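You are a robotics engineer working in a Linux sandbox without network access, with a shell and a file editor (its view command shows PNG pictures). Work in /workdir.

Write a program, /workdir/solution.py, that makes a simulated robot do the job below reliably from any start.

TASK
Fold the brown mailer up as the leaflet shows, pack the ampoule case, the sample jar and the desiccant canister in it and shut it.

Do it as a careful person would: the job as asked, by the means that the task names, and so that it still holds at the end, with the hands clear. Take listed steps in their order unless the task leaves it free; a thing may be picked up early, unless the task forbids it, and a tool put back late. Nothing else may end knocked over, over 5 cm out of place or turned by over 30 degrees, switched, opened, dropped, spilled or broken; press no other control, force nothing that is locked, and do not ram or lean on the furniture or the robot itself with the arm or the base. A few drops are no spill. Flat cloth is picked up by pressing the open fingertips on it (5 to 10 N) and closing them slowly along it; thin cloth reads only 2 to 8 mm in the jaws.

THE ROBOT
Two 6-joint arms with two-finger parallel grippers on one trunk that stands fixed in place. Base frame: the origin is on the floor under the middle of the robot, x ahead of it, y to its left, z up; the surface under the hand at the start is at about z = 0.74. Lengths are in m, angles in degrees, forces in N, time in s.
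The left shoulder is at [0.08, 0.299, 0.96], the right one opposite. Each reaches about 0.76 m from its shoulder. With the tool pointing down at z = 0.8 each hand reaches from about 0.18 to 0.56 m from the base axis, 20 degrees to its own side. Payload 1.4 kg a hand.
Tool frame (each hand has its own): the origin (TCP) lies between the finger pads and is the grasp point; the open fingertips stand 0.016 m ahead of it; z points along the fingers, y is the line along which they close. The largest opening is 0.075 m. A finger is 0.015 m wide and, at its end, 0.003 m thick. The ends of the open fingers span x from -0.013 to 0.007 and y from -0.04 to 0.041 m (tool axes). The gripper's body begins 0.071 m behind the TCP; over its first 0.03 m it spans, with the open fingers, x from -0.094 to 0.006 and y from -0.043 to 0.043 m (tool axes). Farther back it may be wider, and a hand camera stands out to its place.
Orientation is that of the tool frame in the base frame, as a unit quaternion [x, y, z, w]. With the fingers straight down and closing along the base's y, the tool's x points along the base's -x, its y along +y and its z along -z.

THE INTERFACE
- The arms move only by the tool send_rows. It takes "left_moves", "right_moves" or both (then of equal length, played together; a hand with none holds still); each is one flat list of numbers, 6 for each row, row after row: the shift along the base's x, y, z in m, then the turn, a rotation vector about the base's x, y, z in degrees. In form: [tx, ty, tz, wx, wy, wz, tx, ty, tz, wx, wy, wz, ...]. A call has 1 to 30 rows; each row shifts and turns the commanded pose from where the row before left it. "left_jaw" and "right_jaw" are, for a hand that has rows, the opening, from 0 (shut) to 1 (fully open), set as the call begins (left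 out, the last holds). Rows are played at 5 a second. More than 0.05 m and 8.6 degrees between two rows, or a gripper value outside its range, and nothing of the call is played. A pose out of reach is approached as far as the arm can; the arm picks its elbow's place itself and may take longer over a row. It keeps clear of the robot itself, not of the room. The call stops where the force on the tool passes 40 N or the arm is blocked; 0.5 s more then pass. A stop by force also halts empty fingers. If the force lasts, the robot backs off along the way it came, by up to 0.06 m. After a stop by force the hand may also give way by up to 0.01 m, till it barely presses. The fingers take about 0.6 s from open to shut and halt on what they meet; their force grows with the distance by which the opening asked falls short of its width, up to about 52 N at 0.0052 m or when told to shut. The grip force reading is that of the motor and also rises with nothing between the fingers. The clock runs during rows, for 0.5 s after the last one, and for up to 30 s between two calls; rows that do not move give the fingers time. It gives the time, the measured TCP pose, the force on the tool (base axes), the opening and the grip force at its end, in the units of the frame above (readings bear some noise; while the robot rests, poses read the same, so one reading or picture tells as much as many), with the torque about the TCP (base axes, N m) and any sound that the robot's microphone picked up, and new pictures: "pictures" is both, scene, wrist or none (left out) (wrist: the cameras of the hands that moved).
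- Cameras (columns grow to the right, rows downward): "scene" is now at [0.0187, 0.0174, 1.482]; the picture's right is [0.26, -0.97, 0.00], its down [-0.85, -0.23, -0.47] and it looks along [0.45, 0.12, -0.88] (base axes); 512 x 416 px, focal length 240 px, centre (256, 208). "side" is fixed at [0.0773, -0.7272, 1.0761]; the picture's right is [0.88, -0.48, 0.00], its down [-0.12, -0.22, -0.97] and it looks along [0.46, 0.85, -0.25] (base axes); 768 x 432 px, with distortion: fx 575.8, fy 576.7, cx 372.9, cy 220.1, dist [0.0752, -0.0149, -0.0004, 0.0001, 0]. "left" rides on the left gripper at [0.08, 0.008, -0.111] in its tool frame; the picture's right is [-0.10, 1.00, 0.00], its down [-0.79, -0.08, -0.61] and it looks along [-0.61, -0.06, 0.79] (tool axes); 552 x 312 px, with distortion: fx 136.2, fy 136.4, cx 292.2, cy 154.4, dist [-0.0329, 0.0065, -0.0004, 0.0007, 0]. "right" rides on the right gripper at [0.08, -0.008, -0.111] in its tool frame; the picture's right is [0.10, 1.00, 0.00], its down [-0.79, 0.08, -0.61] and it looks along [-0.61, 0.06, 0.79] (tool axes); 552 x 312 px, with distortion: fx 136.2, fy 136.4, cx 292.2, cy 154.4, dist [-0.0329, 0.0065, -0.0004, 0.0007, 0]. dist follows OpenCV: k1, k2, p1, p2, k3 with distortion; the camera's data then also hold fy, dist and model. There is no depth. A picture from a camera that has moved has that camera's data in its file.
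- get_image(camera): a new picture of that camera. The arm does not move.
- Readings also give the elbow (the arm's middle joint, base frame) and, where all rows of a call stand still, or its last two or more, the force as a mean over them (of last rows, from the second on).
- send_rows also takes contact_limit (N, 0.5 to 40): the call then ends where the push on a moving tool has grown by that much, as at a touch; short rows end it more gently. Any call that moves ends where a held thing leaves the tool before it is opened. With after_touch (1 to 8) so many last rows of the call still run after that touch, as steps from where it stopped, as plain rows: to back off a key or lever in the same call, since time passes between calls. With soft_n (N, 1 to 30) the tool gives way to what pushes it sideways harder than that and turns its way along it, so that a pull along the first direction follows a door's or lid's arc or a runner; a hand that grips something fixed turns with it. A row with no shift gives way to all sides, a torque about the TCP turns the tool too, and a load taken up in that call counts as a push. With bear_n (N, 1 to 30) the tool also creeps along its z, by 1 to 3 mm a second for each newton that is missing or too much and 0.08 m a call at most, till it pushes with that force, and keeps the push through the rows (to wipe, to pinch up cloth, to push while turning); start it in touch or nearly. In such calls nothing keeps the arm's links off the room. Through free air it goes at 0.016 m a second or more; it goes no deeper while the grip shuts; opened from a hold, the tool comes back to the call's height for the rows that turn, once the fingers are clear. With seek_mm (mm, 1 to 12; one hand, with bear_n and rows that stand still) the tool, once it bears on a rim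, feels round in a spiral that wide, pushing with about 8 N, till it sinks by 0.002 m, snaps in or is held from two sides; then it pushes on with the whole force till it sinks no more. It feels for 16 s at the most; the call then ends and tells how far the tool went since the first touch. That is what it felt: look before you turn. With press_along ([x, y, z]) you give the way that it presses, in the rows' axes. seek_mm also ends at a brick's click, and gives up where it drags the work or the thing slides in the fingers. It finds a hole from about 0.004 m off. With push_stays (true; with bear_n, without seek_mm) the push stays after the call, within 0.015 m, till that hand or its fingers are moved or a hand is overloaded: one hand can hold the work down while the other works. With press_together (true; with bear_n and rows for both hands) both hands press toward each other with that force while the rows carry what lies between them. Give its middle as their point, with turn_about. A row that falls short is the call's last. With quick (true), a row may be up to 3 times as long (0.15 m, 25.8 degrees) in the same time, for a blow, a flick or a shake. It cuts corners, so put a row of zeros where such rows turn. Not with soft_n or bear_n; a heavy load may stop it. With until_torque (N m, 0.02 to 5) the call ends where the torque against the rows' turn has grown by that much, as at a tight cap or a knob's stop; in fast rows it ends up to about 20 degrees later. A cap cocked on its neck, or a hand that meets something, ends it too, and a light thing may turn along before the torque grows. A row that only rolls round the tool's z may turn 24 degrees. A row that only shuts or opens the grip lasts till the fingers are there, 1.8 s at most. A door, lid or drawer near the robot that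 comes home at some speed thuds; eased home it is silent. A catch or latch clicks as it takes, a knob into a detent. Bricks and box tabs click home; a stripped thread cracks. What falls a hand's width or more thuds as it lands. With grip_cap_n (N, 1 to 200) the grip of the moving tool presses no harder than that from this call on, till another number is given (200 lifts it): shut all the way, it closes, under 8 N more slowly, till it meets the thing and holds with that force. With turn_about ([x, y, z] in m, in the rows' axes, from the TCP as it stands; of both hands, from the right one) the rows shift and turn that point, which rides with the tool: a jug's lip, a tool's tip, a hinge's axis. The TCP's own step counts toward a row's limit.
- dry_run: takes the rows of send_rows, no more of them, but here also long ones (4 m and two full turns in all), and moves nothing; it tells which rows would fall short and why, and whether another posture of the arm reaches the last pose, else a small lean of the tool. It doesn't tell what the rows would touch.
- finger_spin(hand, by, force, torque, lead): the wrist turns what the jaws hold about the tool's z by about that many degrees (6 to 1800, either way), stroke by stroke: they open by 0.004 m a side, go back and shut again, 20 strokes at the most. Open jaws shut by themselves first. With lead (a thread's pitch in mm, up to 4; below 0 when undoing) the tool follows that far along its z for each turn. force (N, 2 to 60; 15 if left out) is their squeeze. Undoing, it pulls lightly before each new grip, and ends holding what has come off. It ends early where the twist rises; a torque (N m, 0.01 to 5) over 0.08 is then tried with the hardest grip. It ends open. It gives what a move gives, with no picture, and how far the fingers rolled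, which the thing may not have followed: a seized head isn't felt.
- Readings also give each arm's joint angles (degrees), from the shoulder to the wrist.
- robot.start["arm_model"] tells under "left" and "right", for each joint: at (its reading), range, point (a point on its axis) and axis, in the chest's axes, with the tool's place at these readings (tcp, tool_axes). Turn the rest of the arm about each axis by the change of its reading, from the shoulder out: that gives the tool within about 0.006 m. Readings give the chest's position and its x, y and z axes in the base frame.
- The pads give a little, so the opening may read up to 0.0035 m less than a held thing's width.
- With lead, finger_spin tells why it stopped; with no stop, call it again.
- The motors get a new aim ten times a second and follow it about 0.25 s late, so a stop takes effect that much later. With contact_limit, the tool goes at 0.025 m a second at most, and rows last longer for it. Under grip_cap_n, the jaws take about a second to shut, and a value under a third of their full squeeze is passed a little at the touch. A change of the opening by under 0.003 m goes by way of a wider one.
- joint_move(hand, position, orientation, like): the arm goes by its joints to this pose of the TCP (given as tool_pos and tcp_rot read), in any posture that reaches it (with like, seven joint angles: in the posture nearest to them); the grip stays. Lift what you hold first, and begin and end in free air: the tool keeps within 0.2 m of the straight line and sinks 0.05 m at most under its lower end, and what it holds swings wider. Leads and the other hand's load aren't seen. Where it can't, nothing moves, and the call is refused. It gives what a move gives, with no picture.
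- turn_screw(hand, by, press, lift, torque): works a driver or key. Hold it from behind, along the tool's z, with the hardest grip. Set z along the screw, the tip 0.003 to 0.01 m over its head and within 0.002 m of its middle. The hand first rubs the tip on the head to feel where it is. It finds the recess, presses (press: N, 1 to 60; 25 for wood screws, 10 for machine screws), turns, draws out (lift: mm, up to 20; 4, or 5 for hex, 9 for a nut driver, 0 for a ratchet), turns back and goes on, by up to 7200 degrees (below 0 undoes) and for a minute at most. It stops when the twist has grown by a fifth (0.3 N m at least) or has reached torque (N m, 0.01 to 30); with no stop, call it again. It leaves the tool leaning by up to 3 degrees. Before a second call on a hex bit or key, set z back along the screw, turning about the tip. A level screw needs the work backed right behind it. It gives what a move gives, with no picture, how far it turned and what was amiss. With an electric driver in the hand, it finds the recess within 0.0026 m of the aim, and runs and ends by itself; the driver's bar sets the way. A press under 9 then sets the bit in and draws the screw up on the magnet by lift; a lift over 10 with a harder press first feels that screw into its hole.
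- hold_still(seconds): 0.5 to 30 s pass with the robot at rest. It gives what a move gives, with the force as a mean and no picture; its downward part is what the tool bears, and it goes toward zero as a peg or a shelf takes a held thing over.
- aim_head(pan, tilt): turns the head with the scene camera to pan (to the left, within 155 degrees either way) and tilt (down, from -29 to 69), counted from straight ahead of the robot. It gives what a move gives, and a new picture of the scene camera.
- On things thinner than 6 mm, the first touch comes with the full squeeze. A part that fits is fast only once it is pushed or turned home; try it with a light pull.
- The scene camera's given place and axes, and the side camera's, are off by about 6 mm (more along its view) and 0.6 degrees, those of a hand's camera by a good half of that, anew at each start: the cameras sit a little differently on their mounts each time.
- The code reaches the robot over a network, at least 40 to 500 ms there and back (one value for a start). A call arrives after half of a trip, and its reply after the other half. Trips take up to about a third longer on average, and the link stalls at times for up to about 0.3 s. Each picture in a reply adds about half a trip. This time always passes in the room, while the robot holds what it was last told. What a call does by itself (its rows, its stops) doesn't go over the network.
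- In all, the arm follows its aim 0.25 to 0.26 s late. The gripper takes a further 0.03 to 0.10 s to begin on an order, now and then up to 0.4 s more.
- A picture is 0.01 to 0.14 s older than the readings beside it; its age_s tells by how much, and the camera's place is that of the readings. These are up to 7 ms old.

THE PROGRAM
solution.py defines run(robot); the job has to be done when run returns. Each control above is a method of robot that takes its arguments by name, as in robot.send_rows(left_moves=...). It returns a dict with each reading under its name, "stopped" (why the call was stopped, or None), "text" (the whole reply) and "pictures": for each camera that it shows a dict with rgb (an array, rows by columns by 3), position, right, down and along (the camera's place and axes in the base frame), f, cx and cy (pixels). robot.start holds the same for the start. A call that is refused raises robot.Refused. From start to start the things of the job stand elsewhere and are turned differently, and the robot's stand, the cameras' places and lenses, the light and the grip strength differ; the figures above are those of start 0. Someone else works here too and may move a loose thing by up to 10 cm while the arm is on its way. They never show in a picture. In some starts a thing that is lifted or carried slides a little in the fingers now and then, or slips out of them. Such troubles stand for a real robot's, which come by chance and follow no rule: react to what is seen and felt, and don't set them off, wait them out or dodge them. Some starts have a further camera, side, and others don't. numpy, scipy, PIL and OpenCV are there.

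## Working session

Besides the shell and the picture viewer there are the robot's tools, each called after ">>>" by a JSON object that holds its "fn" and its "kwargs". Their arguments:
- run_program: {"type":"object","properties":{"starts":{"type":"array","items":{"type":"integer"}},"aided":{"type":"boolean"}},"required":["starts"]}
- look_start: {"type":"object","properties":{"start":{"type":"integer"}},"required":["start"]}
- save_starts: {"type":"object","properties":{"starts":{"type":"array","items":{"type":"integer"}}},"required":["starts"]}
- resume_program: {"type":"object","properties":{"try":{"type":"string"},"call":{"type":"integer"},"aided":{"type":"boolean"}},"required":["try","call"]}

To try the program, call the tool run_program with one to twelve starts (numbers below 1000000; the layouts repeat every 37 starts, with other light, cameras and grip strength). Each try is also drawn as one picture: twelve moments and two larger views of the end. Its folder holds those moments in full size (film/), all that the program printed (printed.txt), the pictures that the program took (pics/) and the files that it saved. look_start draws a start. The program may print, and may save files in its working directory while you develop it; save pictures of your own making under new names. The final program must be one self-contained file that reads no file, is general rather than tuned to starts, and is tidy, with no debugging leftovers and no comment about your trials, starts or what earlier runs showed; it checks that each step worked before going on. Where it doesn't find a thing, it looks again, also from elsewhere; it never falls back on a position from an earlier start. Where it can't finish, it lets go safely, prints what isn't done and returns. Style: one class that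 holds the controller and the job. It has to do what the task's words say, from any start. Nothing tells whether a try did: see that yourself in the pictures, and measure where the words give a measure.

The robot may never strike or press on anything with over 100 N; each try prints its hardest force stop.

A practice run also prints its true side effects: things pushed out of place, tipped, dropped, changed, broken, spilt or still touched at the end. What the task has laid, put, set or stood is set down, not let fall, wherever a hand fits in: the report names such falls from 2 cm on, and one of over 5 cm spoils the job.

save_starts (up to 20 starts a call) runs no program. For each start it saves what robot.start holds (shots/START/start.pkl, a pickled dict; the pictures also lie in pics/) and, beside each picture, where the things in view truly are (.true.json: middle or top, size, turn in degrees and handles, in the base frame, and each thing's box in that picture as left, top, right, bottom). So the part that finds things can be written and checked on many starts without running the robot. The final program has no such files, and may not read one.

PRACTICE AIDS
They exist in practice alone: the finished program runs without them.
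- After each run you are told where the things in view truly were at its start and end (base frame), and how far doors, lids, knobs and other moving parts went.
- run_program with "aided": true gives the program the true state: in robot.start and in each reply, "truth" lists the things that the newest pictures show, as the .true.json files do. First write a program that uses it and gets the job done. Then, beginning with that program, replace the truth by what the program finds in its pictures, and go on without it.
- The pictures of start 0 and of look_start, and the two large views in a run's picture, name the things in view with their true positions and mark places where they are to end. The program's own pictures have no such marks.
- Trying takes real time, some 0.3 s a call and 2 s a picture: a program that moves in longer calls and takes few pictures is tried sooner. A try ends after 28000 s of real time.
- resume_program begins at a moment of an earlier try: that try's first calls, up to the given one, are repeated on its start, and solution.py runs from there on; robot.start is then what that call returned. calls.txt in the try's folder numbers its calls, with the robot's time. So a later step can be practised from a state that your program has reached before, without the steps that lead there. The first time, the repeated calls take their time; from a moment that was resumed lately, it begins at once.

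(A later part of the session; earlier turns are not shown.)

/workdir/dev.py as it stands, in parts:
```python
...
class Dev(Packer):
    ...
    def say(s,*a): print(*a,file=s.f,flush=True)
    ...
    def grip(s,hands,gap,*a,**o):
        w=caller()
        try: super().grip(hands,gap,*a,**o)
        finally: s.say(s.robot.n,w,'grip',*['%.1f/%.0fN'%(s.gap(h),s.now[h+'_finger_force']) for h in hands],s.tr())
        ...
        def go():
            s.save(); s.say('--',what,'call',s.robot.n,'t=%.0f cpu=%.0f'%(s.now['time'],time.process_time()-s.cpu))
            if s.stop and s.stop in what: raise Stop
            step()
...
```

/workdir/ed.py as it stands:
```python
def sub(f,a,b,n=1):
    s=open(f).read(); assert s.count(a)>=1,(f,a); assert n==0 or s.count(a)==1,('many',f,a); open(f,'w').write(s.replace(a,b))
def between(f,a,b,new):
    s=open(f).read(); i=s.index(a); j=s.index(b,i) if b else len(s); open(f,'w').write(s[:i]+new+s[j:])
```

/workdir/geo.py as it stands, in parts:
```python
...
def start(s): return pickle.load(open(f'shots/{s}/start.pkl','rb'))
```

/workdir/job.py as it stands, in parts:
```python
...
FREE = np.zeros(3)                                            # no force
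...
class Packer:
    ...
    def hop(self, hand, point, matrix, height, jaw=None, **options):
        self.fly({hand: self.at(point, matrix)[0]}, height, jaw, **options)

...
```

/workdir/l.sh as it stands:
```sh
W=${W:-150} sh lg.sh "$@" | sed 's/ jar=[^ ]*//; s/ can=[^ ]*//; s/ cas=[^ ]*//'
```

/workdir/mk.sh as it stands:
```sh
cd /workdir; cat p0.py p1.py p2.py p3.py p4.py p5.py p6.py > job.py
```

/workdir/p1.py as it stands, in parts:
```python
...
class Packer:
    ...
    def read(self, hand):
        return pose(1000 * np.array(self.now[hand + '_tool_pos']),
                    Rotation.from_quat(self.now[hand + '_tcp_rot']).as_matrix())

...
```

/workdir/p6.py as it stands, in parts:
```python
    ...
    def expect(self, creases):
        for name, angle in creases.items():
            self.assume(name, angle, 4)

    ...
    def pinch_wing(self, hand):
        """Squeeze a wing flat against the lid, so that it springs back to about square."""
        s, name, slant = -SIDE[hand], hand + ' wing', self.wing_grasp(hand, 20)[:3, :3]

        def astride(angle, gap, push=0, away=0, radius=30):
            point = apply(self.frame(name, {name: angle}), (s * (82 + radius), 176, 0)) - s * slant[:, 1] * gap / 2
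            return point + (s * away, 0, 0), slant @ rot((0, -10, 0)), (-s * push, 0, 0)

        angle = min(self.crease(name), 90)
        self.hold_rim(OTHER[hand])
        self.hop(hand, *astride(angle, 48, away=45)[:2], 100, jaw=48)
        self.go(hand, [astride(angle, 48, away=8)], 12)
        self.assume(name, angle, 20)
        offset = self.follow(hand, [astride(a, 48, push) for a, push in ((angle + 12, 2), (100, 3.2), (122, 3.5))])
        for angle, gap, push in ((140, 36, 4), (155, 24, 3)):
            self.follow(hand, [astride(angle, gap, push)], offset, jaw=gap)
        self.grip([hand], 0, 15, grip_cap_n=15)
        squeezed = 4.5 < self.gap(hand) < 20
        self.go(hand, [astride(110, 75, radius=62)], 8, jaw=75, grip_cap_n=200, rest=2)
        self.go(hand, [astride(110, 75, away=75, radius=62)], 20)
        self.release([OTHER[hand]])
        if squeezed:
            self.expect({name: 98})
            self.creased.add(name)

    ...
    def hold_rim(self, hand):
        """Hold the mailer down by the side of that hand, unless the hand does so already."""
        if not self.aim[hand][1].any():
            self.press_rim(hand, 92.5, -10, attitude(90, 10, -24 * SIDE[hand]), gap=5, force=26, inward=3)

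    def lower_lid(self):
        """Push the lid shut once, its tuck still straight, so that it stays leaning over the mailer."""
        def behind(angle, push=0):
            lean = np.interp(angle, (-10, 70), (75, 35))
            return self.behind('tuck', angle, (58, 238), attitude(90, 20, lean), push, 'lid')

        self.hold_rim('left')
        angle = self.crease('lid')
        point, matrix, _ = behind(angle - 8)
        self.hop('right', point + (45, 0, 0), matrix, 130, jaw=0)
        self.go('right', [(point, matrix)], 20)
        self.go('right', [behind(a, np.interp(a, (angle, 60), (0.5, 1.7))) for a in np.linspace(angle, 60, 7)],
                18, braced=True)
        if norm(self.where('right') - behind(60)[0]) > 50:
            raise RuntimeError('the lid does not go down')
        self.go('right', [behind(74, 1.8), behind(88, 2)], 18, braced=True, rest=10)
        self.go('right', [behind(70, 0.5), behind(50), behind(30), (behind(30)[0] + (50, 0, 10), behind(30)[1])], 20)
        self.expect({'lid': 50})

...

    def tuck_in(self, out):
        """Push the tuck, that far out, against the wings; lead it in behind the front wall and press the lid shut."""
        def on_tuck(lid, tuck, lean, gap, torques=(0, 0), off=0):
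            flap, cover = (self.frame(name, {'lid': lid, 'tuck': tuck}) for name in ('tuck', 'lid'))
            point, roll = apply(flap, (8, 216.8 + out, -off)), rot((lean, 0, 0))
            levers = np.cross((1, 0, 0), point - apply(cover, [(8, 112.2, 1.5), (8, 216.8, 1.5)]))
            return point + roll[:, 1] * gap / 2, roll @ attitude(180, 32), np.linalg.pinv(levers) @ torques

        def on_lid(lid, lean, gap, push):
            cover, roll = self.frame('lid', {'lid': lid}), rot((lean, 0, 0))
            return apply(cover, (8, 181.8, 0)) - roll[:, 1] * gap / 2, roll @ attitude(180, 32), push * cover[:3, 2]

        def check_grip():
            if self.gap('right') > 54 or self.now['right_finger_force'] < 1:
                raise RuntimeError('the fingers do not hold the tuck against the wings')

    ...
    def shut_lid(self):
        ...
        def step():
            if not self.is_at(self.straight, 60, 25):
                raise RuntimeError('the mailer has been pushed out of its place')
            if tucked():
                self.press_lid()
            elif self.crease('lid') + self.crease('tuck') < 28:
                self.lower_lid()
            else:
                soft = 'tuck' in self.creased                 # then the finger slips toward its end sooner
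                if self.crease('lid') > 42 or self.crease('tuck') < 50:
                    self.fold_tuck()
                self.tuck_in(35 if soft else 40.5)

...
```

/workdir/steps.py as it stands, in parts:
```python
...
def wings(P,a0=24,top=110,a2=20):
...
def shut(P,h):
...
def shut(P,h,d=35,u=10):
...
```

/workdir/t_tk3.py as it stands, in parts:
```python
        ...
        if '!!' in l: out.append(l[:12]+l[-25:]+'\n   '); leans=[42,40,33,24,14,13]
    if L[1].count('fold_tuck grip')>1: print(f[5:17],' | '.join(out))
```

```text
truly, at the start (base frame, m): brown mailer middle [0.416, 0.098, 0.741], turned -179.0 degrees; ampoule case middle [0.468, -0.249, 0.749], turned -117.0 degrees; brown mailer inside top [0.416, 0.094, 0.743], turned -179.0 degrees; sample jar middle [0.409, 0.336, 0.752], turned 157.0 degrees; desiccant canister middle [0.53, 0.244, 0.748], turned 15.0 degrees; brown mailer right lid wing middle [0.314, -0.068, 0.741], turned to 0.0 degrees (shut 90.0, open 0.0); brown mailer right back ear middle [0.303, 0.015, 0.741], turned to 0.0 degrees (shut 90.0, open 0.0); brown mailer right front ear middle [0.301, 0.178, 0.741], turned to -0.0 degrees (shut 90.0, open 0.0); brown mailer right wall top middle [0.261, 0.096, 0.741], turned to -0.0 degrees (shut 90.0, open 0.0); brown mailer right outer wall middle [0.293, 0.097, 0.741], turned to -0.0 degrees (shut 90.0, open 0.0); brown mailer right inner wall middle [0.229, 0.096, 0.741], turned to -0.0 degrees (shut 90.0, open 0.0); brown mailer lid middle [0.417, -0.067, 0.741], turned to -0.0 degrees (shut 90.0, open 0.0); brown mailer front wall middle [0.415, 0.18, 0.741], turned to 0.0 degrees (shut 90.0, open 0.0); brown mailer back wall middle [0.416, 0.015, 0.741], turned to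 -0.0 degrees (shut 90.0, open 0.0); brown mailer tuck flap middle [0.418, -0.144, 0.741], turned to -0.0 degrees (shut 90.0, open 0.0); brown mailer left lid wing middle [0.52, -0.066, 0.741], turned to 0.0 degrees (shut 90.0, open 0.0)
truly, at the end (base frame, m): brown mailer middle [0.451, 0.06, 0.741], turned -89.0 degrees; ampoule case middle [0.451, 0.021, 0.752], turned -179.0 degrees; brown mailer inside top [0.455, 0.061, 0.743], turned -89.0 degrees; sample jar middle [0.469, 0.094, 0.755], turned 152.0 degrees; desiccant canister middle [0.43, 0.066, 0.751], turned 25.0 degrees; brown mailer left wall top middle [0.45, 0.151, 0.8], turned to 81.4 degrees (shut 90.0, open 0.0); brown mailer left front ear middle [0.42, 0.15, 0.769], turned to 89.9 degrees (shut 90.0, open 0.0); brown mailer left outer wall middle [0.45, 0.154, 0.771], turned to 89.6 degrees (shut 90.0, open 0.0); brown mailer left inner wall middle [0.45, 0.147, 0.772], turned to 97.8 degrees (shut 90.0, open 0.0); brown mailer left lid wing middle [0.457, 0.14, 0.776], turned to 98.2 degrees (shut 90.0, open 0.0); hose plug middle [0.44, -0.405, 0.747], turned -180.0 degrees; hose plug middle [0.395, -0.445, 0.747], turned -180.0 degrees; brown mailer left back ear middle [0.483, 0.151, 0.771], turned to 89.8 degrees (shut 90.0, open 0.0); brown mailer lid middle [0.458, 0.061, 0.797], turned to 97.3 degrees (shut 90.0, open 0.0); hose plug middle [0.35, -0.49, 0.747], turned -180.0 degrees; brown mailer front wall middle [0.397, 0.06, 0.77], turned to 90.0 degrees (shut 90.0, open 0.0)
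truly, parts that move: brown mailer right lid wing turns from 90 (shut) to 0 (open) degrees: 0 at the start, 0 to 172 on the way, 97.8 at the end; brown mailer right back ear turns from 90 (shut) to 0 (open) degrees: 0 at the start, -76 to 167.2 on the way, 89.4 at the end; brown mailer right front ear turns from 90 (shut) to 0 (open) degrees: -0 at the start, -76.8 to 149.4 on the way, 89.5 at the end; brown mailer right wall top turns from 90 (shut) to 0 (open) degrees: -0 at the start, -0 to 99.2 on the way, 92.4 at the end; brown mailer right outer wall turns from 90 (shut) to 0 (open) degrees: -0 at the start, -0 to 90.4 on the way, 89.5 at the end; brown mailer right inner wall turns from 90 (shut) to 0 (open) degrees: -0 at the start, -0 to 110.6 on the way, 86.9 at the end; brown mailer lid turns from 90 (shut) to 0 (open) degrees: -0 at the start, -82.9 to 97.4 on the way, 97.3 at the end; brown mailer front wall turns from 90 (shut) to 0 (open) degrees: 0 at the start, 0 to 160.5 on the way, 90 at the end
The mailer is folded, packed and shut.

start 211: the program ran to its end; ended at 1043 s after 464 calls; force stops 0; side effects: none; picture: runs/093_start211/film.png
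truly, at the start (base frame, m): brown mailer middle [0.444, 0.139, 0.741], turned 143.0 degrees; ampoule case middle [0.42, -0.238, 0.749], turned -62.0 degrees; brown mailer inside top [0.441, 0.136, 0.743], turned 143.0 degrees; sample jar middle [0.508, 0.315, 0.752], turned 3.0 degrees; desiccant canister middle [0.439, 0.413, 0.748], turned -29.0 degrees; brown mailer tuck flap middle [0.297, -0.054, 0.741], turned to -0.0 degrees (shut 90.0, open 0.0); brown mailer right lid wing middle [0.262, 0.07, 0.741], turned to 0.0 degrees (shut 90.0, open 0.0); brown mailer lid middle [0.344, 0.008, 0.741], turned to -0.0 degrees (shut 90.0, open 0.0); brown mailer back wall middle [0.394, 0.073, 0.741], turned to -0.0 degrees (shut 90.0, open 0.0); brown mailer right back ear middle [0.304, 0.142, 0.741], turned to 0.0 degrees (shut 90.0, open 0.0); brown mailer right inner wall middle [0.295, 0.252, 0.741], turned to 0.0 degrees (shut 90.0, open 0.0); brown mailer left lid wing middle [0.426, -0.055, 0.741], turned to 0.0 degrees (shut 90.0, open 0.0); brown mailer right wall top middle [0.32, 0.232, 0.741], turned to 0.0 degrees (shut 90.0, open 0.0); brown mailer right outer wall middle [0.346, 0.213, 0.741], turned to -0.0 degrees (shut 90.0, open 0.0); brown mailer right front ear middle [0.403, 0.273, 0.741], turned to -0.0 degrees (shut 90.0, open 0.0); brown mailer left back ear middle [0.485, 0.005, 0.741], turned to 0.0 degrees (shut 90.0, open 0.0)
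truly, at the end (base frame, m): brown mailer middle [0.437, 0.03, 0.741], turned -88.0 degrees; ampoule case middle [0.441, -0.011, 0.752], turned 2.0 degrees; brown mailer inside top [0.441, 0.03, 0.743], turned -88.0 degrees; sample jar middle [0.452, 0.068, 0.755], turned 4.0 degrees; desiccant canister middle [0.417, 0.041, 0.751], turned -13.0 degrees; brown mailer left lid wing middle [0.459, 0.109, 0.845], turned to 98.2 degrees (shut 90.0, open 0.0); brown mailer tuck flap middle [0.443, 0.03, 0.903], turned to 67.6 degrees (shut 90.0, open 0.0); brown mailer left wall top middle [0.434, 0.12, 0.799], turned to 92.9 degrees (shut 90.0, open 0.0); brown mailer left front ear middle [0.404, 0.119, 0.769], turned to 89.5 degrees (shut 90.0, open 0.0); brown mailer left outer wall middle [0.434, 0.123, 0.771], turned to 89.5 degrees (shut 90.0, open 0.0); brown mailer right lid wing middle [0.465, -0.049, 0.845], turned to 98.1 degrees (shut 90.0, open 0.0); brown mailer left inner wall middle [0.434, 0.116, 0.771], turned to 86.4 degrees (shut 90.0, open 0.0); brown mailer left back ear middle [0.467, 0.121, 0.771], turned to 89.4 degrees (shut 90.0, open 0.0); brown mailer lid middle [0.482, 0.031, 0.85], turned to 19.9 degrees (shut 90.0, open 0.0); brown mailer right wall top middle [0.44, -0.061, 0.8], turned to 81.5 degrees (shut 90.0, open 0.0); hose plug middle [0.44, -0.455, 0.747], turned -180.0 degrees
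truly, parts that move: brown mailer tuck flap turns from 90 (shut) to 0 (open) degrees: -0 at the start, -1.5 to 116.5 on the way, 67.6 at the end; brown mailer right lid wing turns from 90 (shut) to 0 (open) degrees: 0 at the start, 0 to 172 on the way, 98.1 at the end; brown mailer lid turns from 90 (shut) to 0 (open) degrees: -0 at the start, -82.8 to 77.1 on the way, 19.9 at the end; brown mailer back wall turns from 90 (shut) to 0 (open) degrees: -0 at the start, -0.9 to 160.5 on the way, 85.3 at the end; brown mailer right back ear turns from 90 (shut) to 0 (open) degrees: 0 at the start, -76.7 to 169.2 on the way, 89.5 at the end; brown mailer right inner wall turns from 90 (shut) to 0 (open) degrees: 0 at the start, 0 to 110 on the way, 97.7 at the end; brown mailer left lid wing turns from 90 (shut) to 0 (open) degrees: 0 at the start, 0 to 172 on the way, 98.2 at the end; brown mailer right wall top turns from 90 (shut) to 0 (open) degrees: 0 at the start, 0 to 99.4 on the way, 81.5 at the end
Setback with shutting the lid: TEST
Setback with shutting the lid: the right hand has strayed from its way
Setback with shutting the lid: the right hand has strayed from its way
Setback with shutting the lid: the right hand has strayed from its way
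Setback with shutting the lid: the right hand has strayed from its way
Setback with shutting the lid: the right hand has strayed from its way
Setback with shutting the lid: the right hand has strayed from its way
Gave up: could not manage shutting the lid. Not done: shutting the lid.

start 223: the program ran to its end; ended at 968 s after 429 calls; force stops 0; side effects: none; picture: runs/093_start223/film.png
truly, at the start (base frame, m): brown mailer middle [0.406, 0.099, 0.741], turned -155.0 degrees; ampoule case middle [0.383, -0.268, 0.749], turned -160.0 degrees; brown mailer inside top [0.408, 0.095, 0.743], turned -155.0 degrees; sample jar middle [0.364, 0.327, 0.752], turned -55.0 degrees; desiccant canister middle [0.453, 0.353, 0.748], turned 56.0 degrees; brown mailer right wall top middle [0.266, 0.033, 0.741], turned to -0.0 degrees (shut 90.0, open 0.0); brown mailer right inner wall middle [0.237, 0.019, 0.741], turned to -0.0 degrees (shut 90.0, open 0.0); brown mailer right outer wall middle [0.295, 0.047, 0.741], turned to -0.0 degrees (shut 90.0, open 0.0); brown mailer right back ear middle [0.338, -0.024, 0.741], turned to 0.0 degrees (shut 90.0, open 0.0); brown mailer right front ear middle [0.268, 0.124, 0.741], turned to -0.0 degrees (shut 90.0, open 0.0); brown mailer right lid wing middle [0.383, -0.095, 0.741], turned to 0.0 degrees (shut 90.0, open 0.0); brown mailer back wall middle [0.441, 0.023, 0.741], turned to -0.0 degrees (shut 90.0, open 0.0); brown mailer front wall middle [0.371, 0.173, 0.741], turned to 0.0 degrees (shut 90.0, open 0.0); brown mailer lid middle [0.476, -0.05, 0.741], turned to -0.0 degrees (shut 90.0, open 0.0); brown mailer left front ear middle [0.474, 0.221, 0.741], turned to -0.0 degrees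 (shut 90.0, open 0.0); brown mailer tuck flap middle [0.509, -0.121, 0.741], turned to -0.0 degrees (shut 90.0, open 0.0)
truly, at the end (base frame, m): brown mailer middle [0.44, 0.038, 0.741], turned -92.0 degrees; ampoule case middle [0.437, -0.003, 0.752], turned 178.0 degrees; brown mailer inside top [0.444, 0.038, 0.743], turned -92.0 degrees; sample jar middle [0.461, 0.069, 0.755], turned -58.0 degrees; desiccant canister middle [0.418, 0.045, 0.751], turned 45.0 degrees; brown mailer left wall top middle [0.443, 0.128, 0.8], turned to 90.0 degrees (shut 90.0, open 0.0); brown mailer left front ear middle [0.413, 0.129, 0.769], turned to 89.7 degrees (shut 90.0, open 0.0); brown mailer left lid wing middle [0.444, 0.117, 0.782], turned to 96.2 degrees (shut 90.0, open 0.0); brown mailer left outer wall middle [0.443, 0.131, 0.771], turned to 89.5 degrees (shut 90.0, open 0.0); brown mailer left inner wall middle [0.443, 0.124, 0.771], turned to 89.3 degrees (shut 90.0, open 0.0); brown mailer left back ear middle [0.474, 0.127, 0.77], turned to 89.8 degrees (shut 90.0, open 0.0); brown mailer right wall top middle [0.436, -0.052, 0.799], turned to 92.5 degrees (shut 90.0, open 0.0); hose plug middle [0.44, -0.455, 0.747], turned -180.0 degrees; brown mailer lid middle [0.442, 0.038, 0.803], turned to 87.6 degrees (shut 90.0, open 0.0); brown mailer tuck flap middle [0.39, 0.04, 0.781], turned to 91.7 degrees (shut 90.0, open 0.0); hose plug middle [0.395, -0.495, 0.747], turned -180.0 degrees
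truly, parts that move: brown mailer right wall top turns from 90 (shut) to 0 (open) degrees: -0 at the start, -0 to 99.2 on the way, 92.5 at the end; brown mailer right inner wall turns from 90 (shut) to 0 (open) degrees: -0 at the start, -0 to 110.7 on the way, 86.8 at the end; brown mailer right outer wall turns from 90 (shut) to 0 (open) degrees: -0 at the start, -0 to 90.5 on the way, 89.5 at the end; brown mailer right back ear turns from 90 (shut) to 0 (open) degrees: 0 at the start, -76.7 to 164.4 on the way, 89.5 at the end; brown mailer right front ear turns from 90 (shut) to 0 (open) degrees: -0 at the start, -76.5 to 151.5 on the way, 89.5 at the end; brown mailer right lid wing turns from 90 (shut) to 0 (open) degrees: 0 at the start, 0 to 172 on the way, 96.2 at the end; brown mailer back wall turns from 90 (shut) to 0 (open) degrees: -0 at the start, -1.8 to 160.5 on the way, 88.7 at the end; brown mailer front wall turns from 90 (shut) to 0 (open) degrees: 0 at the start, 0 to 160.4 on the way, 90.3 at the end
The mailer is folded, packed and shut.

start 225: the program ran to its end; ended at 871 s after 397 calls; force stops 0; side effects: none; picture: runs/093_start225/film.png
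truly, at the start (base frame, m): brown mailer middle [0.541, 0.01, 0.741], turned 114.0 degrees; ampoule case middle [0.358, -0.259, 0.749], turned 34.0 degrees; brown mailer inside top [0.537, 0.009, 0.743], turned 114.0 degrees; sample jar middle [0.476, 0.341, 0.752], turned -128.0 degrees; desiccant canister middle [0.371, 0.154, 0.748], turned 103.0 degrees; brown mailer tuck flap middle [0.32, -0.088, 0.741], turned to -0.0 degrees (shut 90.0, open 0.0); brown mailer lid middle [0.391, -0.057, 0.741], turned to -0.0 degrees (shut 90.0, open 0.0); brown mailer left lid wing middle [0.432, -0.151, 0.741], turned to 0.0 degrees (shut 90.0, open 0.0); brown mailer right lid wing middle [0.348, 0.037, 0.741], turned to 0.0 degrees (shut 90.0, open 0.0); brown mailer back wall middle [0.465, -0.024, 0.741], turned to -0.0 degrees (shut 90.0, open 0.0); brown mailer left back ear middle [0.513, -0.127, 0.741], turned to 0.0 degrees (shut 90.0, open 0.0); brown mailer right back ear middle [0.42, 0.081, 0.741], turned to 0.0 degrees (shut 90.0, open 0.0); brown mailer right inner wall middle [0.465, 0.181, 0.741], turned to 0.0 degrees (shut 90.0, open 0.0); brown mailer right wall top middle [0.478, 0.152, 0.741], turned to 0.0 degrees (shut 90.0, open 0.0); brown mailer right outer wall middle [0.491, 0.122, 0.741], turned to -0.0 degrees (shut 90.0, open 0.0); brown mailer left outer wall middle [0.591, -0.101, 0.741], turned to -0.0 degrees (shut 90.0, open 0.0)
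truly, at the end (base frame, m): brown mailer middle [0.445, 0.052, 0.741], turned -88.0 degrees; ampoule case middle [0.451, 0.013, 0.752], turned 3.0 degrees; brown mailer inside top [0.449, 0.052, 0.743], turned -88.0 degrees; sample jar middle [0.461, 0.089, 0.755], turned -131.0 degrees; desiccant canister middle [0.428, 0.061, 0.751], turned 127.0 degrees; brown mailer left wall top middle [0.442, 0.142, 0.8], turned to 82.1 degrees (shut 90.0, open 0.0); brown mailer left front ear middle [0.412, 0.141, 0.769], turned to 89.5 degrees (shut 90.0, open 0.0); brown mailer left outer wall middle [0.442, 0.146, 0.771], turned to 89.5 degrees (shut 90.0, open 0.0); brown mailer left inner wall middle [0.442, 0.138, 0.772], turned to 97.1 degrees (shut 90.0, open 0.0); brown mailer left lid wing middle [0.448, 0.132, 0.776], turned to 96.4 degrees (shut 90.0, open 0.0); brown mailer left back ear middle [0.474, 0.143, 0.77], turned to 89.4 degrees (shut 90.0, open 0.0); hose plug middle [0.445, -0.445, 0.747], turned -180.0 degrees; hose plug middle [0.49, -0.405, 0.747], turned -180.0 degrees; brown mailer lid middle [0.45, 0.052, 0.797], turned to 95.6 degrees (shut 90.0, open 0.0); hose plug middle [0.4, -0.49, 0.747], turned -180.0 degrees; brown mailer front wall middle [0.391, 0.05, 0.77], turned to 89.6 degrees (shut 90.0, open 0.0)
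truly, parts that move: brown mailer tuck flap turns from 90 (shut) to 0 (open) degrees: -0 at the start, -1.5 to 130 on the way, 83.5 at the end; brown mailer lid turns from 90 (shut) to 0 (open) degrees: -0 at the start, -83.1 to 95.7 on the way, 95.6 at the end; brown mailer left lid wing turns from 90 (shut) to 0 (open) degrees: 0 at the start, 0 to 172 on the way, 96.4 at the end; brown mailer right lid wing turns from 90 (shut) to 0 (open) degrees: 0 at the start, 0 to 172 on the way, 96.5 at the end; brown mailer back wall turns from 90 (shut) to 0 (open) degrees: -0 at the start, -1 to 160.1 on the way, 86.9 at the end; brown mailer left back ear turns from 90 (shut) to 0 (open) degrees: 0 at the start, -75.3 to 155.9 on the way, 89.4 at the end; brown mailer right back ear turns from 90 (shut) to 0 (open) degrees: 0 at the start, -75.3 to 163.8 on the way, 89.5 at the end; brown mailer right inner wall turns from 90 (shut) to 0 (open) degrees: 0 at the start, 0 to 110.7 on the way, 86.8 at the end
Setback with packing the ampoule case: the ampoule case has moved
The mailer is folded, packed and shut.
```

```bash
cd /workdir; sed -i "s/    if L\[1\].count('fold_tuck grip')>1: print/    print/" t_tk3.py; python t_tk3.py 093 | cut -c1-210; for s in 223 219; do echo $s; awk '/== stage 8/,0' runs/093_start$s/out.txt | sed 's/ jar=[^ ]*//; s/ can=[^ ]*//; s/ cas=[^ ]*//' | cut -c1-150 | sed -n 20,66p; done
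```

```text
093_start211 85/33/60 r34,-1 | 85/49/64 r30,-2 | 85/54/76 r29,0 | 85/57/91 r28,1 | 85/57/107 r30,1 | 85/56/113 r31,1 rear 41,-7 F0,6,-3 | G36.3/6N | !! Setback wth shutting the lid: TEST
    | 85/32/68 r33,-1 | 85/46/75 r34,-1 | 85/50/83 r33,0 | 85/50/104 r34,0 | 85/24/104 r58,22 | 85/24/107 r57,19 rear 38,0 F1,-1,-1 | !! Setback w has strayed from its way
    | 85/32/68 r33,-2 | 85/47/72 r32,-1 | 85/51/83 r31,0 | 85/52/102 r31,-1 | 85/24/104 r58,22 | 85/23/108 r59,19 rear 39,2 F1,-1,-1 | !! Setback w has strayed from its way
    | 85/32/68 r34,-1 | 85/47/72 r33,-0 | 85/51/83 r31,1 | 85/51/102 r31,1 | 85/23/112 r58,15 | !! Setback w has strayed from its way
    | 85/32/68 r34,-0 | 85/46/73 r35,-1 | 85/50/85 r34,1 | 85/51/102 r32,-0 | 85/23/112 r58,16 | !! Setback w has strayed from its way
    | 85/32/68 r33,-2 | 85/47/73 r34,-0 | 85/51/84 r31,0 | 85/51/102 r32,-0 | 85/24/112 r59,15 | 85/24/114 r57,12 rear 38,1 F1,-1,-1 | !! Setback w has strayed from its way
    | 85/32/68 r33,-1 | 85/47/72 r32,-1 | 85/51/84 r31,0 | 85/52/102 r31,-1 | 85/22/110 r58,17 | !! Setback w has strayed from its way
    | !! Gave up: t done: shutting the lid.
   
093_start213 83/34/60 r38,-4 | 83/49/64 r36,-4 | 83/54/77 r33,-2 | 83/57/94 r32,-0 | 83/57/111 r32,-1 | 83/58/114 r31,1 rear 41,-7 F0,5,-3 | G38.5/12N | !! Setback wth shutting the lid: TEST
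    | 84/31/68 r36,-4 | 84/46/74 r34,-4 | 84/50/85 r31,-2 | 84/52/103 r29,-1 | 84/50/116 r35,-0 | 84/50/116 r36,-0 rear 38,-5 F0,5,-4 | G41.8/4N | !! The maile folded, packed and shut.
   
093_start214 83/35/60 r32,-1 | 83/51/64 r29,-1 | 83/57/72 r27,1 | 83/60/87 r27,2 | 83/61/101 r28,3 | 83/61/106 r27,3 rear 39,-8 F-1,5,-2 | G33.2/11N | !! Setback wth shutting the lid: TEST
    | 83/34/67 r27,-2 | 83/50/70 r26,-1 | 83/55/79 r26,1 | 83/57/96 r25,1 | 83/58/110 r24,1 | 83/57/112 r26,1 rear 40,-15 F0,5,-3 | G29.7/5N | !! The maile folded, packed and shut.
   
093_start215 83/36/57 r31,-2 | 83/50/62 r33,-1 | 84/54/74 r29,1 | 84/57/90 r29,3 | 84/58/107 r30,2 | 84/58/110 r29,2 rear 40,-7 F0,5,-3 | G36.2/12N | !! Setback wth shutting the lid: TEST
    | 84/32/67 r31,-2 | 84/47/71 r29,-1 | 84/52/81 r29,1 | 84/54/99 r27,0 | 84/49/116 r36,1 | 84/49/115 r38,0 rear 40,-8 F0,4,-3 | G41.2/9N | !! The maile folded, packed and shut.
   
093_start216 85/32/62 r33,-4 | 85/48/65 r30,-2 | 85/53/77 r29,-0 | 85/56/93 r27,1 | 85/58/110 r29,2 | 85/58/112 r28,2 rear 43,-11 F0,5,-3 | G36.9/10N | !! Setback wth shutting the lid: TEST
    | 85/32/68 r30,-3 | 85/46/72 r32,-2 | 85/51/85 r29,-1 | 85/52/102 r29,-0 | 85/42/116 r49,1 | 85/44/117 r43,1 rear 40,-2 F0,4,-3 | G46.8/9N | !! The maile folded, packed and shut.
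   
093_start217 83/36/59 r35,-2 | 84/50/63 r32,-2 | 84/56/76 r28,0 | 84/58/91 r29,2 | 84/58/105 r29,2 | 84/58/110 r28,2 rear 39,-8 F0,5,-2 | G36.3/12N | !! Setback wth shutting the lid: TEST
    | 84/33/67 r29,-3 | 84/47/73 r29,-2 | 84/53/81 r28,0 | 84/54/99 r27,0 | 84/48/116 r38,0 | 84/48/116 r38,0 rear 38,-5 F0,4,-2 | G41.3/10N | !! The maile folded, packed and shut.
   
093_start218 83/38/59 r29,-4 | 83/53/61 r27,-3 | 83/59/70 r26,-1 | 83/62/86 r25,1 | 83/64/99 r24,1 | 83/64/102 r24,1 rear 40,-12 F0,6,-3 | G32.9/5N | !! The maile folded, packed and shut.
   
093_start219 84/35/56 r31,-3 | 84/51/61 r29,-3 | 84/56/72 r27,-1 | 84/60/88 r26,0 | 84/62/104 r25,-0 | 84/62/111 r26,2 rear 41,-8 F0,6,-3 | G35.3/7N | !! Setback wth shutting the lid: TEST
    | 84/32/67 r31,-2 | 84/48/73 r28,-3 | 84/55/80 r25,-1 | 84/56/98 r25,-1 | 84/26/108 r61,21 | 84/24/114 r60,17 rear 42,1 F2,-2,1 | !! Setback w has strayed from its way
    | 84/32/67 r33,-2 | 84/48/71 r31,-2 | 84/53/83 r29,-1 | 84/51/103 r34,-2 | 84/26/100 r58,27 | 84/23/105 r61,23 rear 41,4 F1,-1,0 | !! Setback w has strayed from its way
    | 84/33/68 r31,-2 | 84/48/71 r30,-2 | 84/54/81 r27,-2 | 84/55/99 r28,-2 | 84/43/116 r51,-1 | 84/46/116 r45,-1 rear 38,1 F0,5,-2 | G46.6/6N | !! Setback we is now the measured one
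    | 85/30/69 r35,-1 | 85/45/76 r34,-2 | 85/50/86 r31,-1 | 85/49/105 r37,-2 | 85/41/116 r50,-1 | 84/44/116 r47,-1 rear 39,2 F0,5,-2 | G46.7/7N | !! Setback wn pushed out of its place
    | !! Setback wn pushed out of its place
    | !! Gave up: t done: shutting the lid.
   
093_start220 83/35/59 r34,-3 | 83/50/64 r31,-2 | 83/55/76 r30,0 | 83/58/90 r29,2 | 83/59/106 r30,3 | 83/59/110 r30,3 rear 40,-7 F0,5,-2 | G36.5/6N | !! Setback wth shutting the lid: TEST
    | 83/32/68 r32,-3 | 83/48/71 r30,-1 | 83/53/80 r28,1 | 83/55/99 r27,1 | 83/51/116 r34,0 | 83/51/116 r35,1 rear 38,-6 F-1,4,-3 | G39.1/10N | !! The maile folded, packed and shut.
   
093_start221 84/35/59 r32,-3 | 84/50/62 r30,-3 | 84/56/74 r28,-0 | 84/60/89 r28,1 | 84/60/104 r27,1 | 84/60/111 r27,2 rear 40,-8 F-1,6,-3 | G35.2/6N | !! The maile folded, packed and shut.
   
093_start223 84/32/62 r36,-3 | 84/48/65 r33,-2 | 84/55/76 r29,-1 | 84/57/92 r30,-0 | 84/59/109 r27,1 | 84/59/112 r28,1 rear 42,-11 F-2,7,-5 | G27.1/3N | G29.2/2N | G29.4/2N | G28.9/2N | !! The maile folded, pac
   
093_start225 84/34/59 r33,-3 | 84/49/63 r32,-1 | 84/55/73 r29,1 | 84/59/89 r29,1 | 84/59/106 r28,1 | 84/59/110 r28,1 rear 40,-9 F-1,7,-4 | G29.3/3N | !! The maile folded, packed and shut.
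   
223
337 fold_tuck/pinch grip 2.1/60N
338 fold_tuck grip 50.1/0N lid=14
339 fold_tuck R 28,-44,183 e0,-1,2 F-1,2,0 g50 
340 tuck_in/fly R 7,43,218 e-1,0,0 F0,1,0 g58
341 tuck_in R 7,0,179 e-1,1,0 F0,0,-1 g58 lid=32 tuck=62
342 tuck_in R 9,-20,150 e1,4,-1 F0,1,-2 g58 lid=48 tuck=65
343 tuck_in R 10,-20,129 e2,4,-2 F0,2,-2 g58 lid=55 tuck=76
344 tuck_in R 10,-14,114 e2,1,-3 F0,4,-3 g58 lid=57 tuck=92
345 tuck_in R 11,-7,103 e3,-1,-3 F-1,6,-3 g52 lid=59 tuck=109
346 tuck_in R 11,-7,101 e3,1,-2 F-2,7,-5 g50 tuck=112
347 tuck_in grip 27.1/3N back=85 Lwin=96 lid=50 Rwin=96 tuck=142 M=444,54,-91/0
348 tuck_in R 9,-4,98 e1,17,8 F0,0,-2 g32 lid=55 tuck=137
349 tuck_in R 9,-8,88 e1,25,16 F0,-2,-2 g27 back=87 lid=63 tuck=144 M=444,53,-91/0
350 tuck_in R 9,-13,78 e1,26,23 F-3,1,-5 g28 back=88 lid=70 tuck=143
351 tuck_in R 10,-15,81 e2,2,0 F-1,-1,-4 g33 lid=68 tuck=132
352 tuck_in R 9,-13,92 e1,8,14 F-3,-1,-7 g34 lid=63 tuck=128
353 tuck_in R 7,-12,100 e-1,12,26 F-3,-2,-13 g36 lid=58 tuck=127
355 STOP leave_lid/release stopped in row 5 (right hand): the held thing left the tool; the commanded pose is now the measured one
356 leave_lid/release L -87,-14,58 e5,-4,-6 F1,-1,-25 g6 Lbe=90 Lfe=90 Linn=90 Lrim=90 lid=40 tuck=83 M=444,51,-91/0
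357 leave_lid/release R 9,-23,136 e1,1,-8 F1,0,1 g33 Lrim=91 lid=44
358 leave_lid/release L -93,-12,92 e-1,-2,-3 F-1,-1,2 g5 Lrim=90
359 look_at_lid/stand_by L -173,-5,185 e-3,0,-5 F0,-3,6 g5 R 174,2,186 e1,-3,-4 F0,0,2 g33 front=91 lid=32 Rinn=87 M=442,44,-91/0
361 settle r 0,1,0 l 0,0,0 
364 SEE 441,47,-91 err -1,3,0 lid=42(32) tuck=71(83) s l r 0.5s 
-- shutting the lid call 364 t=815 cpu=32
365 press_rim/fly L -88,-11,88 e1,-1,-1 F-1,0,1 g5 front=90
366 press_rim/touch L -90,-13,62 e0,-3,-3 F-1,0,-2 g5 Lbe=89
367 press_rim/touch L -94,-12,60 e-2,-2,-5 F0,0,-3 g5 Lbe=90
368 press_rim/press L -92,-15,58 e0,-5,-7 F2,-1,-25 g5 Lbe=91 Lfe=91
369 tuck_in/fly R 9,54,217 e1,1,1 F0,0,0 g58
370 tuck_in R 12,5,171 e4,-3,-9 F0,0,0 g58
371 tuck_in R 14,-15,145 e6,0,-9 F0,0,-1 g58 lid=43 tuck=85
372 tuck_in R 16,-12,132 e8,1,-10 F1,1,0 g58 lid=47 tuck=95
373 tuck_in R 16,-3,119 e8,3,-10 F1,2,0 g58 lid=41 tuck=116
374 tuck_in R 17,8,114 e9,11,-6 F0,3,-2 g52 front=91 lid=37 tuck=130
375 tuck_in R 17,4,109 e9,15,-6 F0,2,-1 g47 front=90 lid=39 tuck=131
376 tuck_in grip 29.2/2N front=91 lid=36 tuck=145 M=441,43,-91/0
377 tuck_in R 15,-4,101 e7,23,-1 F1,-4,2 g29 front=90 lid=47 tuck=143
378 tuck_in R 16,-11,94 e8,23,7 F0,-4,0 g29 lid=55 tuck=142 M=440,42,-92/0
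379 tuck_in R 17,-17,84 e9,20,13 F-2,0,-3 g29 lid=64 tuck=141
380 tuck_in R 17,-22,72 e9,-7,-10 F-2,0,-3 g35 lid=76 tuck=129 M=440,42,-91/0
381 tuck_in R 15,-18,91 e7,3,12 F-3,-1,-7 g37 lid=63 tuck=128
382 tuck_in R 13,-15,99 e5,8,24 F-4,-1,-14 g37 lid=58 tuck=126
384 leave_lid/release R 13,-20,142 e5,3,-3 F0,-1,1 g35 Linn=89 lid=39 tuck=86 M=441,42,-91/0
385 leave_lid/release L -91,-11,97 e1,-1,2 F0,0,-2 g5 Lbe=90 Lfe=90
386 look_at_lid/stand_by L -170,-3,189 e0,-1,-1 F0,0,0 g5 R 172,2,191 e1,0,1 F0,0,-1 g35 front=91 M=440,42,-92/0
386 SEE 439,44,-92 err -1,2,0 lid=39 tuck=81(86) s l r 0.6s 
219
357 fold_tuck R 30,-43,178 e2,0,-4 F1,-2,1 g50 
359 tuck_in R 8,0,177 e0,2,-1 F1,-1,0 g58 lid=35 tuck=56
360 tuck_in R 10,-21,148 e2,3,-3 F1,0,-1 g58 lid=51 tuck=61
361 tuck_in R 11,-20,130 e3,3,-2 F1,1,-1 g58 lid=56 tuck=72 M=430,52,-88/0
362 tuck_in R 11,-15,113 e3,-1,-4 F0,4,-2 g58 lid=60 tuck=88
363 tuck_in R 11,-11,101 e3,-5,-6 F0,6,-3 g53 lid=62 tuck=104
364 tuck_in R 11,-10,98 e3,-6,-7 F0,6,-3 g46 tuck=111 M=431,52,-87/0
365 tuck_in grip 35.3/7N lid=60 tuck=116 M=432,52,-87/0
!! Setback with shutting the lid: TEST
366 let_go R 9,-13,100 e-3,-1,2 F0,0,0 g35
367 let_go grip 51.1/1N lid=58 tuck=98
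368 let_go/release R 10,-16,143 e-1,-5,-1 F1,0,1 g51 lid=40 tuck=73
369 let_go L -88,-15,62 e-1,3,6 F2,0,-3 g5 lid=39
370 let_go grip 21.4/0N Lbe=89 Lfe=90
371 let_go/release L -86,-21,100 e1,-3,-1 F-1,0,-1 g21
372 look_at_lid/stand_by L -173,4,189 e1,-1,-1 F0,0,0 g21 R 171,-5,188 e1,-1,-2 F0,0,1 g51 lid=25 Rbe=89 tuck=67 M=432,44,-86/0
372 SEE 426,49,-86 err -6,5,0 lid=27(25) tuck=71(67) s l r 0.5s 
-- shutting the lid call 372 t=872 cpu=31
374 press_rim/touch L -90,-11,63 e0,-1,-2 F0,0,-3 g4 Lbe=90
375 press_rim/touch L -93,-12,61 e-2,-2,-4 F-1,-1,-2 g5 
376 press_rim/press L -90,-16,57 e2,-6,-8 F0,-1,-23 g4 
378 tuck_in R 9,5,175 e1,2,-3 F0,-1,0 g58 lid=32
379 tuck_in R 10,-15,148 e2,4,-4 F1,-1,0 g58 lid=48 tuck=73
380 tuck_in R 12,-16,130 e4,2,-6 F1,1,-1 g58 Lfe=91 lid=55 tuck=80
381 tuck_in R 12,-9,118 e4,2,-5 F0,4,-2 g58 Lbe=91 lid=56 tuck=98
382 tuck_in R 15,14,111 e7,20,-2 F0,1,-1 g53 lid=26 tuck=108
383 tuck_in R 13,17,113 e5,36,4 F2,-2,1 g49 lid=24 tuck=114 M=431,43,-86/0
!! Setback with shutting the lid: the right hand has strayed from its way
384 let_go R 15,18,112 e2,1,-1 F0,0,0 g49 M=431,43,-87/0
385 let_go grip 64.4/0N lid=28 tuck=110 M=431,43,-86/0
386 let_go/release R 36,2,147 e0,0,-2 F1,-1,1 g64 lid=25 tuck=67
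387 let_go L -86,-13,63 e1,3,6 F1,0,-3 g5 Lbe=90 Lfe=90 M=432,40,-86/0
388 let_go grip 20.8/0N 
390 SEE 426,45,-86 err -6,5,0 lid=27 tuck=71(67) s l r 0.6s 
-- shutting the lid call 390 t=905 cpu=32
392 press_rim/touch L -88,-13,63 e1,-3,-2 F-1,0,-3 g5 
393 press_rim/touch L -93,-13,60 e-1,-3,-5 F-1,-1,-2 g6 Lrim=82
394 press_rim/press L -90,-16,55 e3,-6,-9 F0,-1,-22 g6 Linn=90 Lrim=90
395 tuck_in/fly R 8,47,213 e0,-1,-2 F1,-1,1 g58 M=431,40,-86/0
396 tuck_in R 9,3,175 e1,0,-3 F0,-1,0 g58 lid=32
397 tuck_in R 10,-18,147 e2,1,-5 F1,0,-1 g58 lid=48 tuck=71
398 tuck_in R 12,-16,130 e4,2,-6 F2,0,0 g58 lid=53 tuck=83
399 tuck_in R 12,-8,118 e4,2,-6 F0,4,-2 g58 lid=51 tuck=103 M=432,40,-86/0
400 tuck_in R 15,12,113 e7,17,-1 F0,2,-2 g53 lid=26 tuck=100 M=431,40,-86/0
401 tuck_in R 13,14,114 e5,31,6 F1,-1,0 g51 lid=23 tuck=105 M=430,39,-87/0
!! Setback with shutting the lid: the right hand has strayed from its way
402 let_go R 13,14,114 e0,0,0 F0,0,0 g51 Lrim=91
```

```bash
cd /workdir; python - <<'E'
from ed import *
s=open('p6.py').read()
a=s.index("        self.hold_rim('left')\n        self.hop('right', *on_tuck(13")
b=s.index("        check_grip()\n        gap = self.gap('right')")
s=s[:a]+'''        out, gain, offset = 36 if soft else 40.5, np.array((0, 0.6, 0.6)), FREE  # along the crease, the finger sticks
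        folding = [(47, 63, 40, 58, 90), (50, 80, 33, 58, 150), (51, 98, 24, 58, 195)]
        folding += [(52, 106, 16, 40, 185)] if soft else [(52, 112, 16, 52, 240), (53, 113, 15, 45, 240)]
        self.hold_rim('left')
        self.hop('right', *on_tuck(13, 58, 42, 58, off=18)[:2], 190, jaw=58)
        self.go('right', [on_tuck(13, 58, 42, 58), on_tuck(32, 60, 42, 58, (50, 30))], 8, grip_cap_n=8)
        for lid, tuck, lean, gap, torque in folding:          # the other finger keeps the lid from springing back
            offset = self.follow('right', [on_tuck(lid, tuck, lean, gap, (100, torque))], offset, gain, jaw=gap)
        self.follow('right', [on_tuck(53, 114, 15, 33, (100, 225))], offset, jaw=30, rest=6)
'''+s[b:]
open('p6.py','w').write(s)
sub('p6.py','''    def tuck_in(self, out):
        """Push the tuck, that far out, against the wings; lead it in behind the front wall and press the lid shut."""
''','''    def tuck_in(self, soft):
        """Push the tuck against the wings, lead its end in behind the front wall and press the lid shut.

        A tuck that is soft from an earlier bend lets the finger slip sooner, so it is gripped sooner.
        The jaws never shut far, or they would force the tuck between the wings.
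        """
''')
sub('p6.py','''                soft = 'tuck' in self.creased                 # then the finger slips toward its end sooner
''','''                soft = 'tuck' in self.creased
''')
sub('p6.py','self.tuck_in(35 if soft else 40.5)','self.tuck_in(soft)')
sub('p6.py','self.grip([hand], 0, 15, grip_cap_n=15)','self.grip([hand], 0, 25, grip_cap_n=15)')
sub('p6.py','self.expect({name: 98})','self.expect({name: 100})')
E
sh mk.sh; awk 'length>120' p?.py; cat > exp.py <<'E'
from dev import *
class Exp(Dev):
    only=None
    def follow(s,*a,**o):
        r=super().follow(*a,**o)
        if o.get('jaw')==30 and o.get('rest')==6:
            s.say(s.robot.n,'tuck_in grip %.1f/%.0fN'%(s.gap('right'),s.now['right_finger_force']))
            if not s.__dict__.get('forced') and int(s.robot.start['left_tool_pos'][0]*1e4)%2:
                s.forced=1; raise RuntimeError('TEST')
        return r
RESUME=[]
E
grep -h "Lwin=\|Rwin=" runs/093_start*/out.txt | grep SEE | awk '{print $6,$7}' | tr '\n' ';'; grep -H -B3 -A3 "front wall: stopped" runs/09[23]_start*/out.txt | cut -c14-170 | sed 's/ jar=[^ ]*//; s/ can=[^ ]*//; s/ cas=[^ ]*//; s/out.txt//'
```

```text
Lwin=55(56) Rwin=60(55);Lwin=103(99) Rwin=58(54);Lwin=100(99) Rwin=104(99);Lwin=55(56) Rwin=59(55);Lwin=99(99) Rwin=59(55);Lwin=99(99) Rwin=104(99);Lwin=55(56) Rwin=59(55);Lwin=104(99) Rwin=58(55);Lwin=101(99) Rwin=104(99);Lwin=56(56) Rwin=62(55);Lwin=104(99) Rwin=58(55);Lwin=101(99) Rwin=104(98);Lwin=55(56) Rwin=62(55);Lwin=96(98) Rwin=65(55);Lwin=95(98) Rwin=104(98);Lwin=55(56) Rwin=60(55);Lwin=104(99) Rwin=57(55);Lwin=102(99) Rwin=104(98);Lwin=60(57) Rwin=59(53);Lwin=104(98) Rwin=59(53);Lwin=101(98) Rwin=104(99);Lwin=56(55) Rwin=57(55);Lwin=104(99) Rwin=58(55);Lwin=100(99) Rwin=104(99);Lwin=55(57) Rwin=53(53);Lwin=103(99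) Rwin=57(53);Lwin=96(99) Rwin=104(99);Lwin=56(56) Rwin=63(55);Lwin=103(98) Rwin=59(55);Lwin=100(98) Rwin=104(98);Lwin=56(56) Rwin=59(54);Lwin=104(98) Rwin=58(54);Lwin=102(98) Rwin=104(98);Lwin=55(54) Rwin=58(56);Lwin=104(98) Rwin=59(56);Lwin=101(98) Rwin=104(98);t204/-96 STOP overfold stopped in row 5 (right hand): the arm was blocked; the commanded pose is now the measured one
t204/-96 overfold R 37,6,5 e7,-10,0 F0,0,0 front=96 Lfe=-43 Rfe=-43
t204/-96 overfold L 30,-73,46 e0,-1,2 F0,0,0 
t204/:!! Setback with the front wall: stopped in row 5 (right hand): the arm was blocked; the commanded pose is now the measured one
t204/-97 let_go L 30,-73,46 e0,0,0 F0,0,0 
t204/-98 let_go grip 0.2/41N 
t204/-100 let_go R 36,7,3 e-1,0,0 F0,-1,1 

t210/-78 STOP overfold stopped in row 5 (right hand): the arm was blocked; the commanded pose is now the measured one
t210/-78 overfold R 37,7,7 e7,-9,2 F0,0,0 front=96 Lfe=-44 lid=13 Rbe=1 Rfe=-44 Rout=1 M=404,158,175/0
t210/-78 overfold L 31,-73,44 e1,-1,0 F0,0,0 
t210/:!! Setback with the front wall: stopped in row 5 (right hand): the arm was blocked; the commanded pose is now the measured one
t210/-79 let_go L 31,-73,44 e0,0,0 F0,0,0 
t210/-80 let_go grip 0.2/45N 
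t210/-82 let_go R 36,7,5 e-1,0,0 F0,0,1 

t211/-66 STOP overfold stopped in row 4 (right hand): the arm was blocked; the commanded pose is now the measured one
t211/-66 overfold R 39,5,7 e9,-11,2 F0,0,0 front=96 Lfe=-42 Rfe=-42
t211/-66 overfold L 29,-72,45 e-1,0,1 F0,0,0 
t211/:!! Setback with the front wall: stopped in row 4 (right hand): the arm was blocked; the commanded pose is now the measured one
t211/-67 let_go L 29,-72,45 e0,0,0 F0,0,0 
t211/-68 let_go grip 0.0/39N 
t211/-70 let_go R 35,8,3 e-3,0,0 F0,-1,1 

t215/-56 STOP overfold stopped in row 4 (right hand): the arm was blocked; the commanded pose is now the measured one
t215/-56 overfold R 40,6,5 e10,-10,0 F0,0,0 front=96 Lfe=-44 Rfe=-44
t215/-56 overfold L 31,-71,44 e1,1,0 F0,0,0 
t215/:!! Setback with the front wall: stopped in row 4 (right hand): the arm was blocked; the commanded pose is now the measured one
t215/-57 let_go L 31,-71,44 e0,0,0 F0,0,0 M=406,163,-177/0
t215/-58 let_go grip 0.2/44N 
t215/-60 let_go R 40,6,2 e0,-1,-1 F0,0,1 

t216/-78 STOP overfold stopped in row 4 (right hand): the arm was blocked; the commanded pose is now the measured one
t216/-78 overfold R 38,5,6 e8,-11,1 F0,0,0 front=95 Lfe=-42 Rfe=-42 M=372,138,176/2
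t216/-78 overfold L 30,-72,44 e0,0,0 F0,0,0 
t216/:!! Setback with the front wall: stopped in row 4 (right hand): the arm was blocked; the commanded pose is now the measured one
t216/-79 let_go L 30,-72,44 e0,0,0 F0,0,0 M=372,138,176/0
t216/-80 let_go grip 0.1/38N 
t216/-82 let_go R 34,6,3 e-2,0,0 F0,0,1 
```

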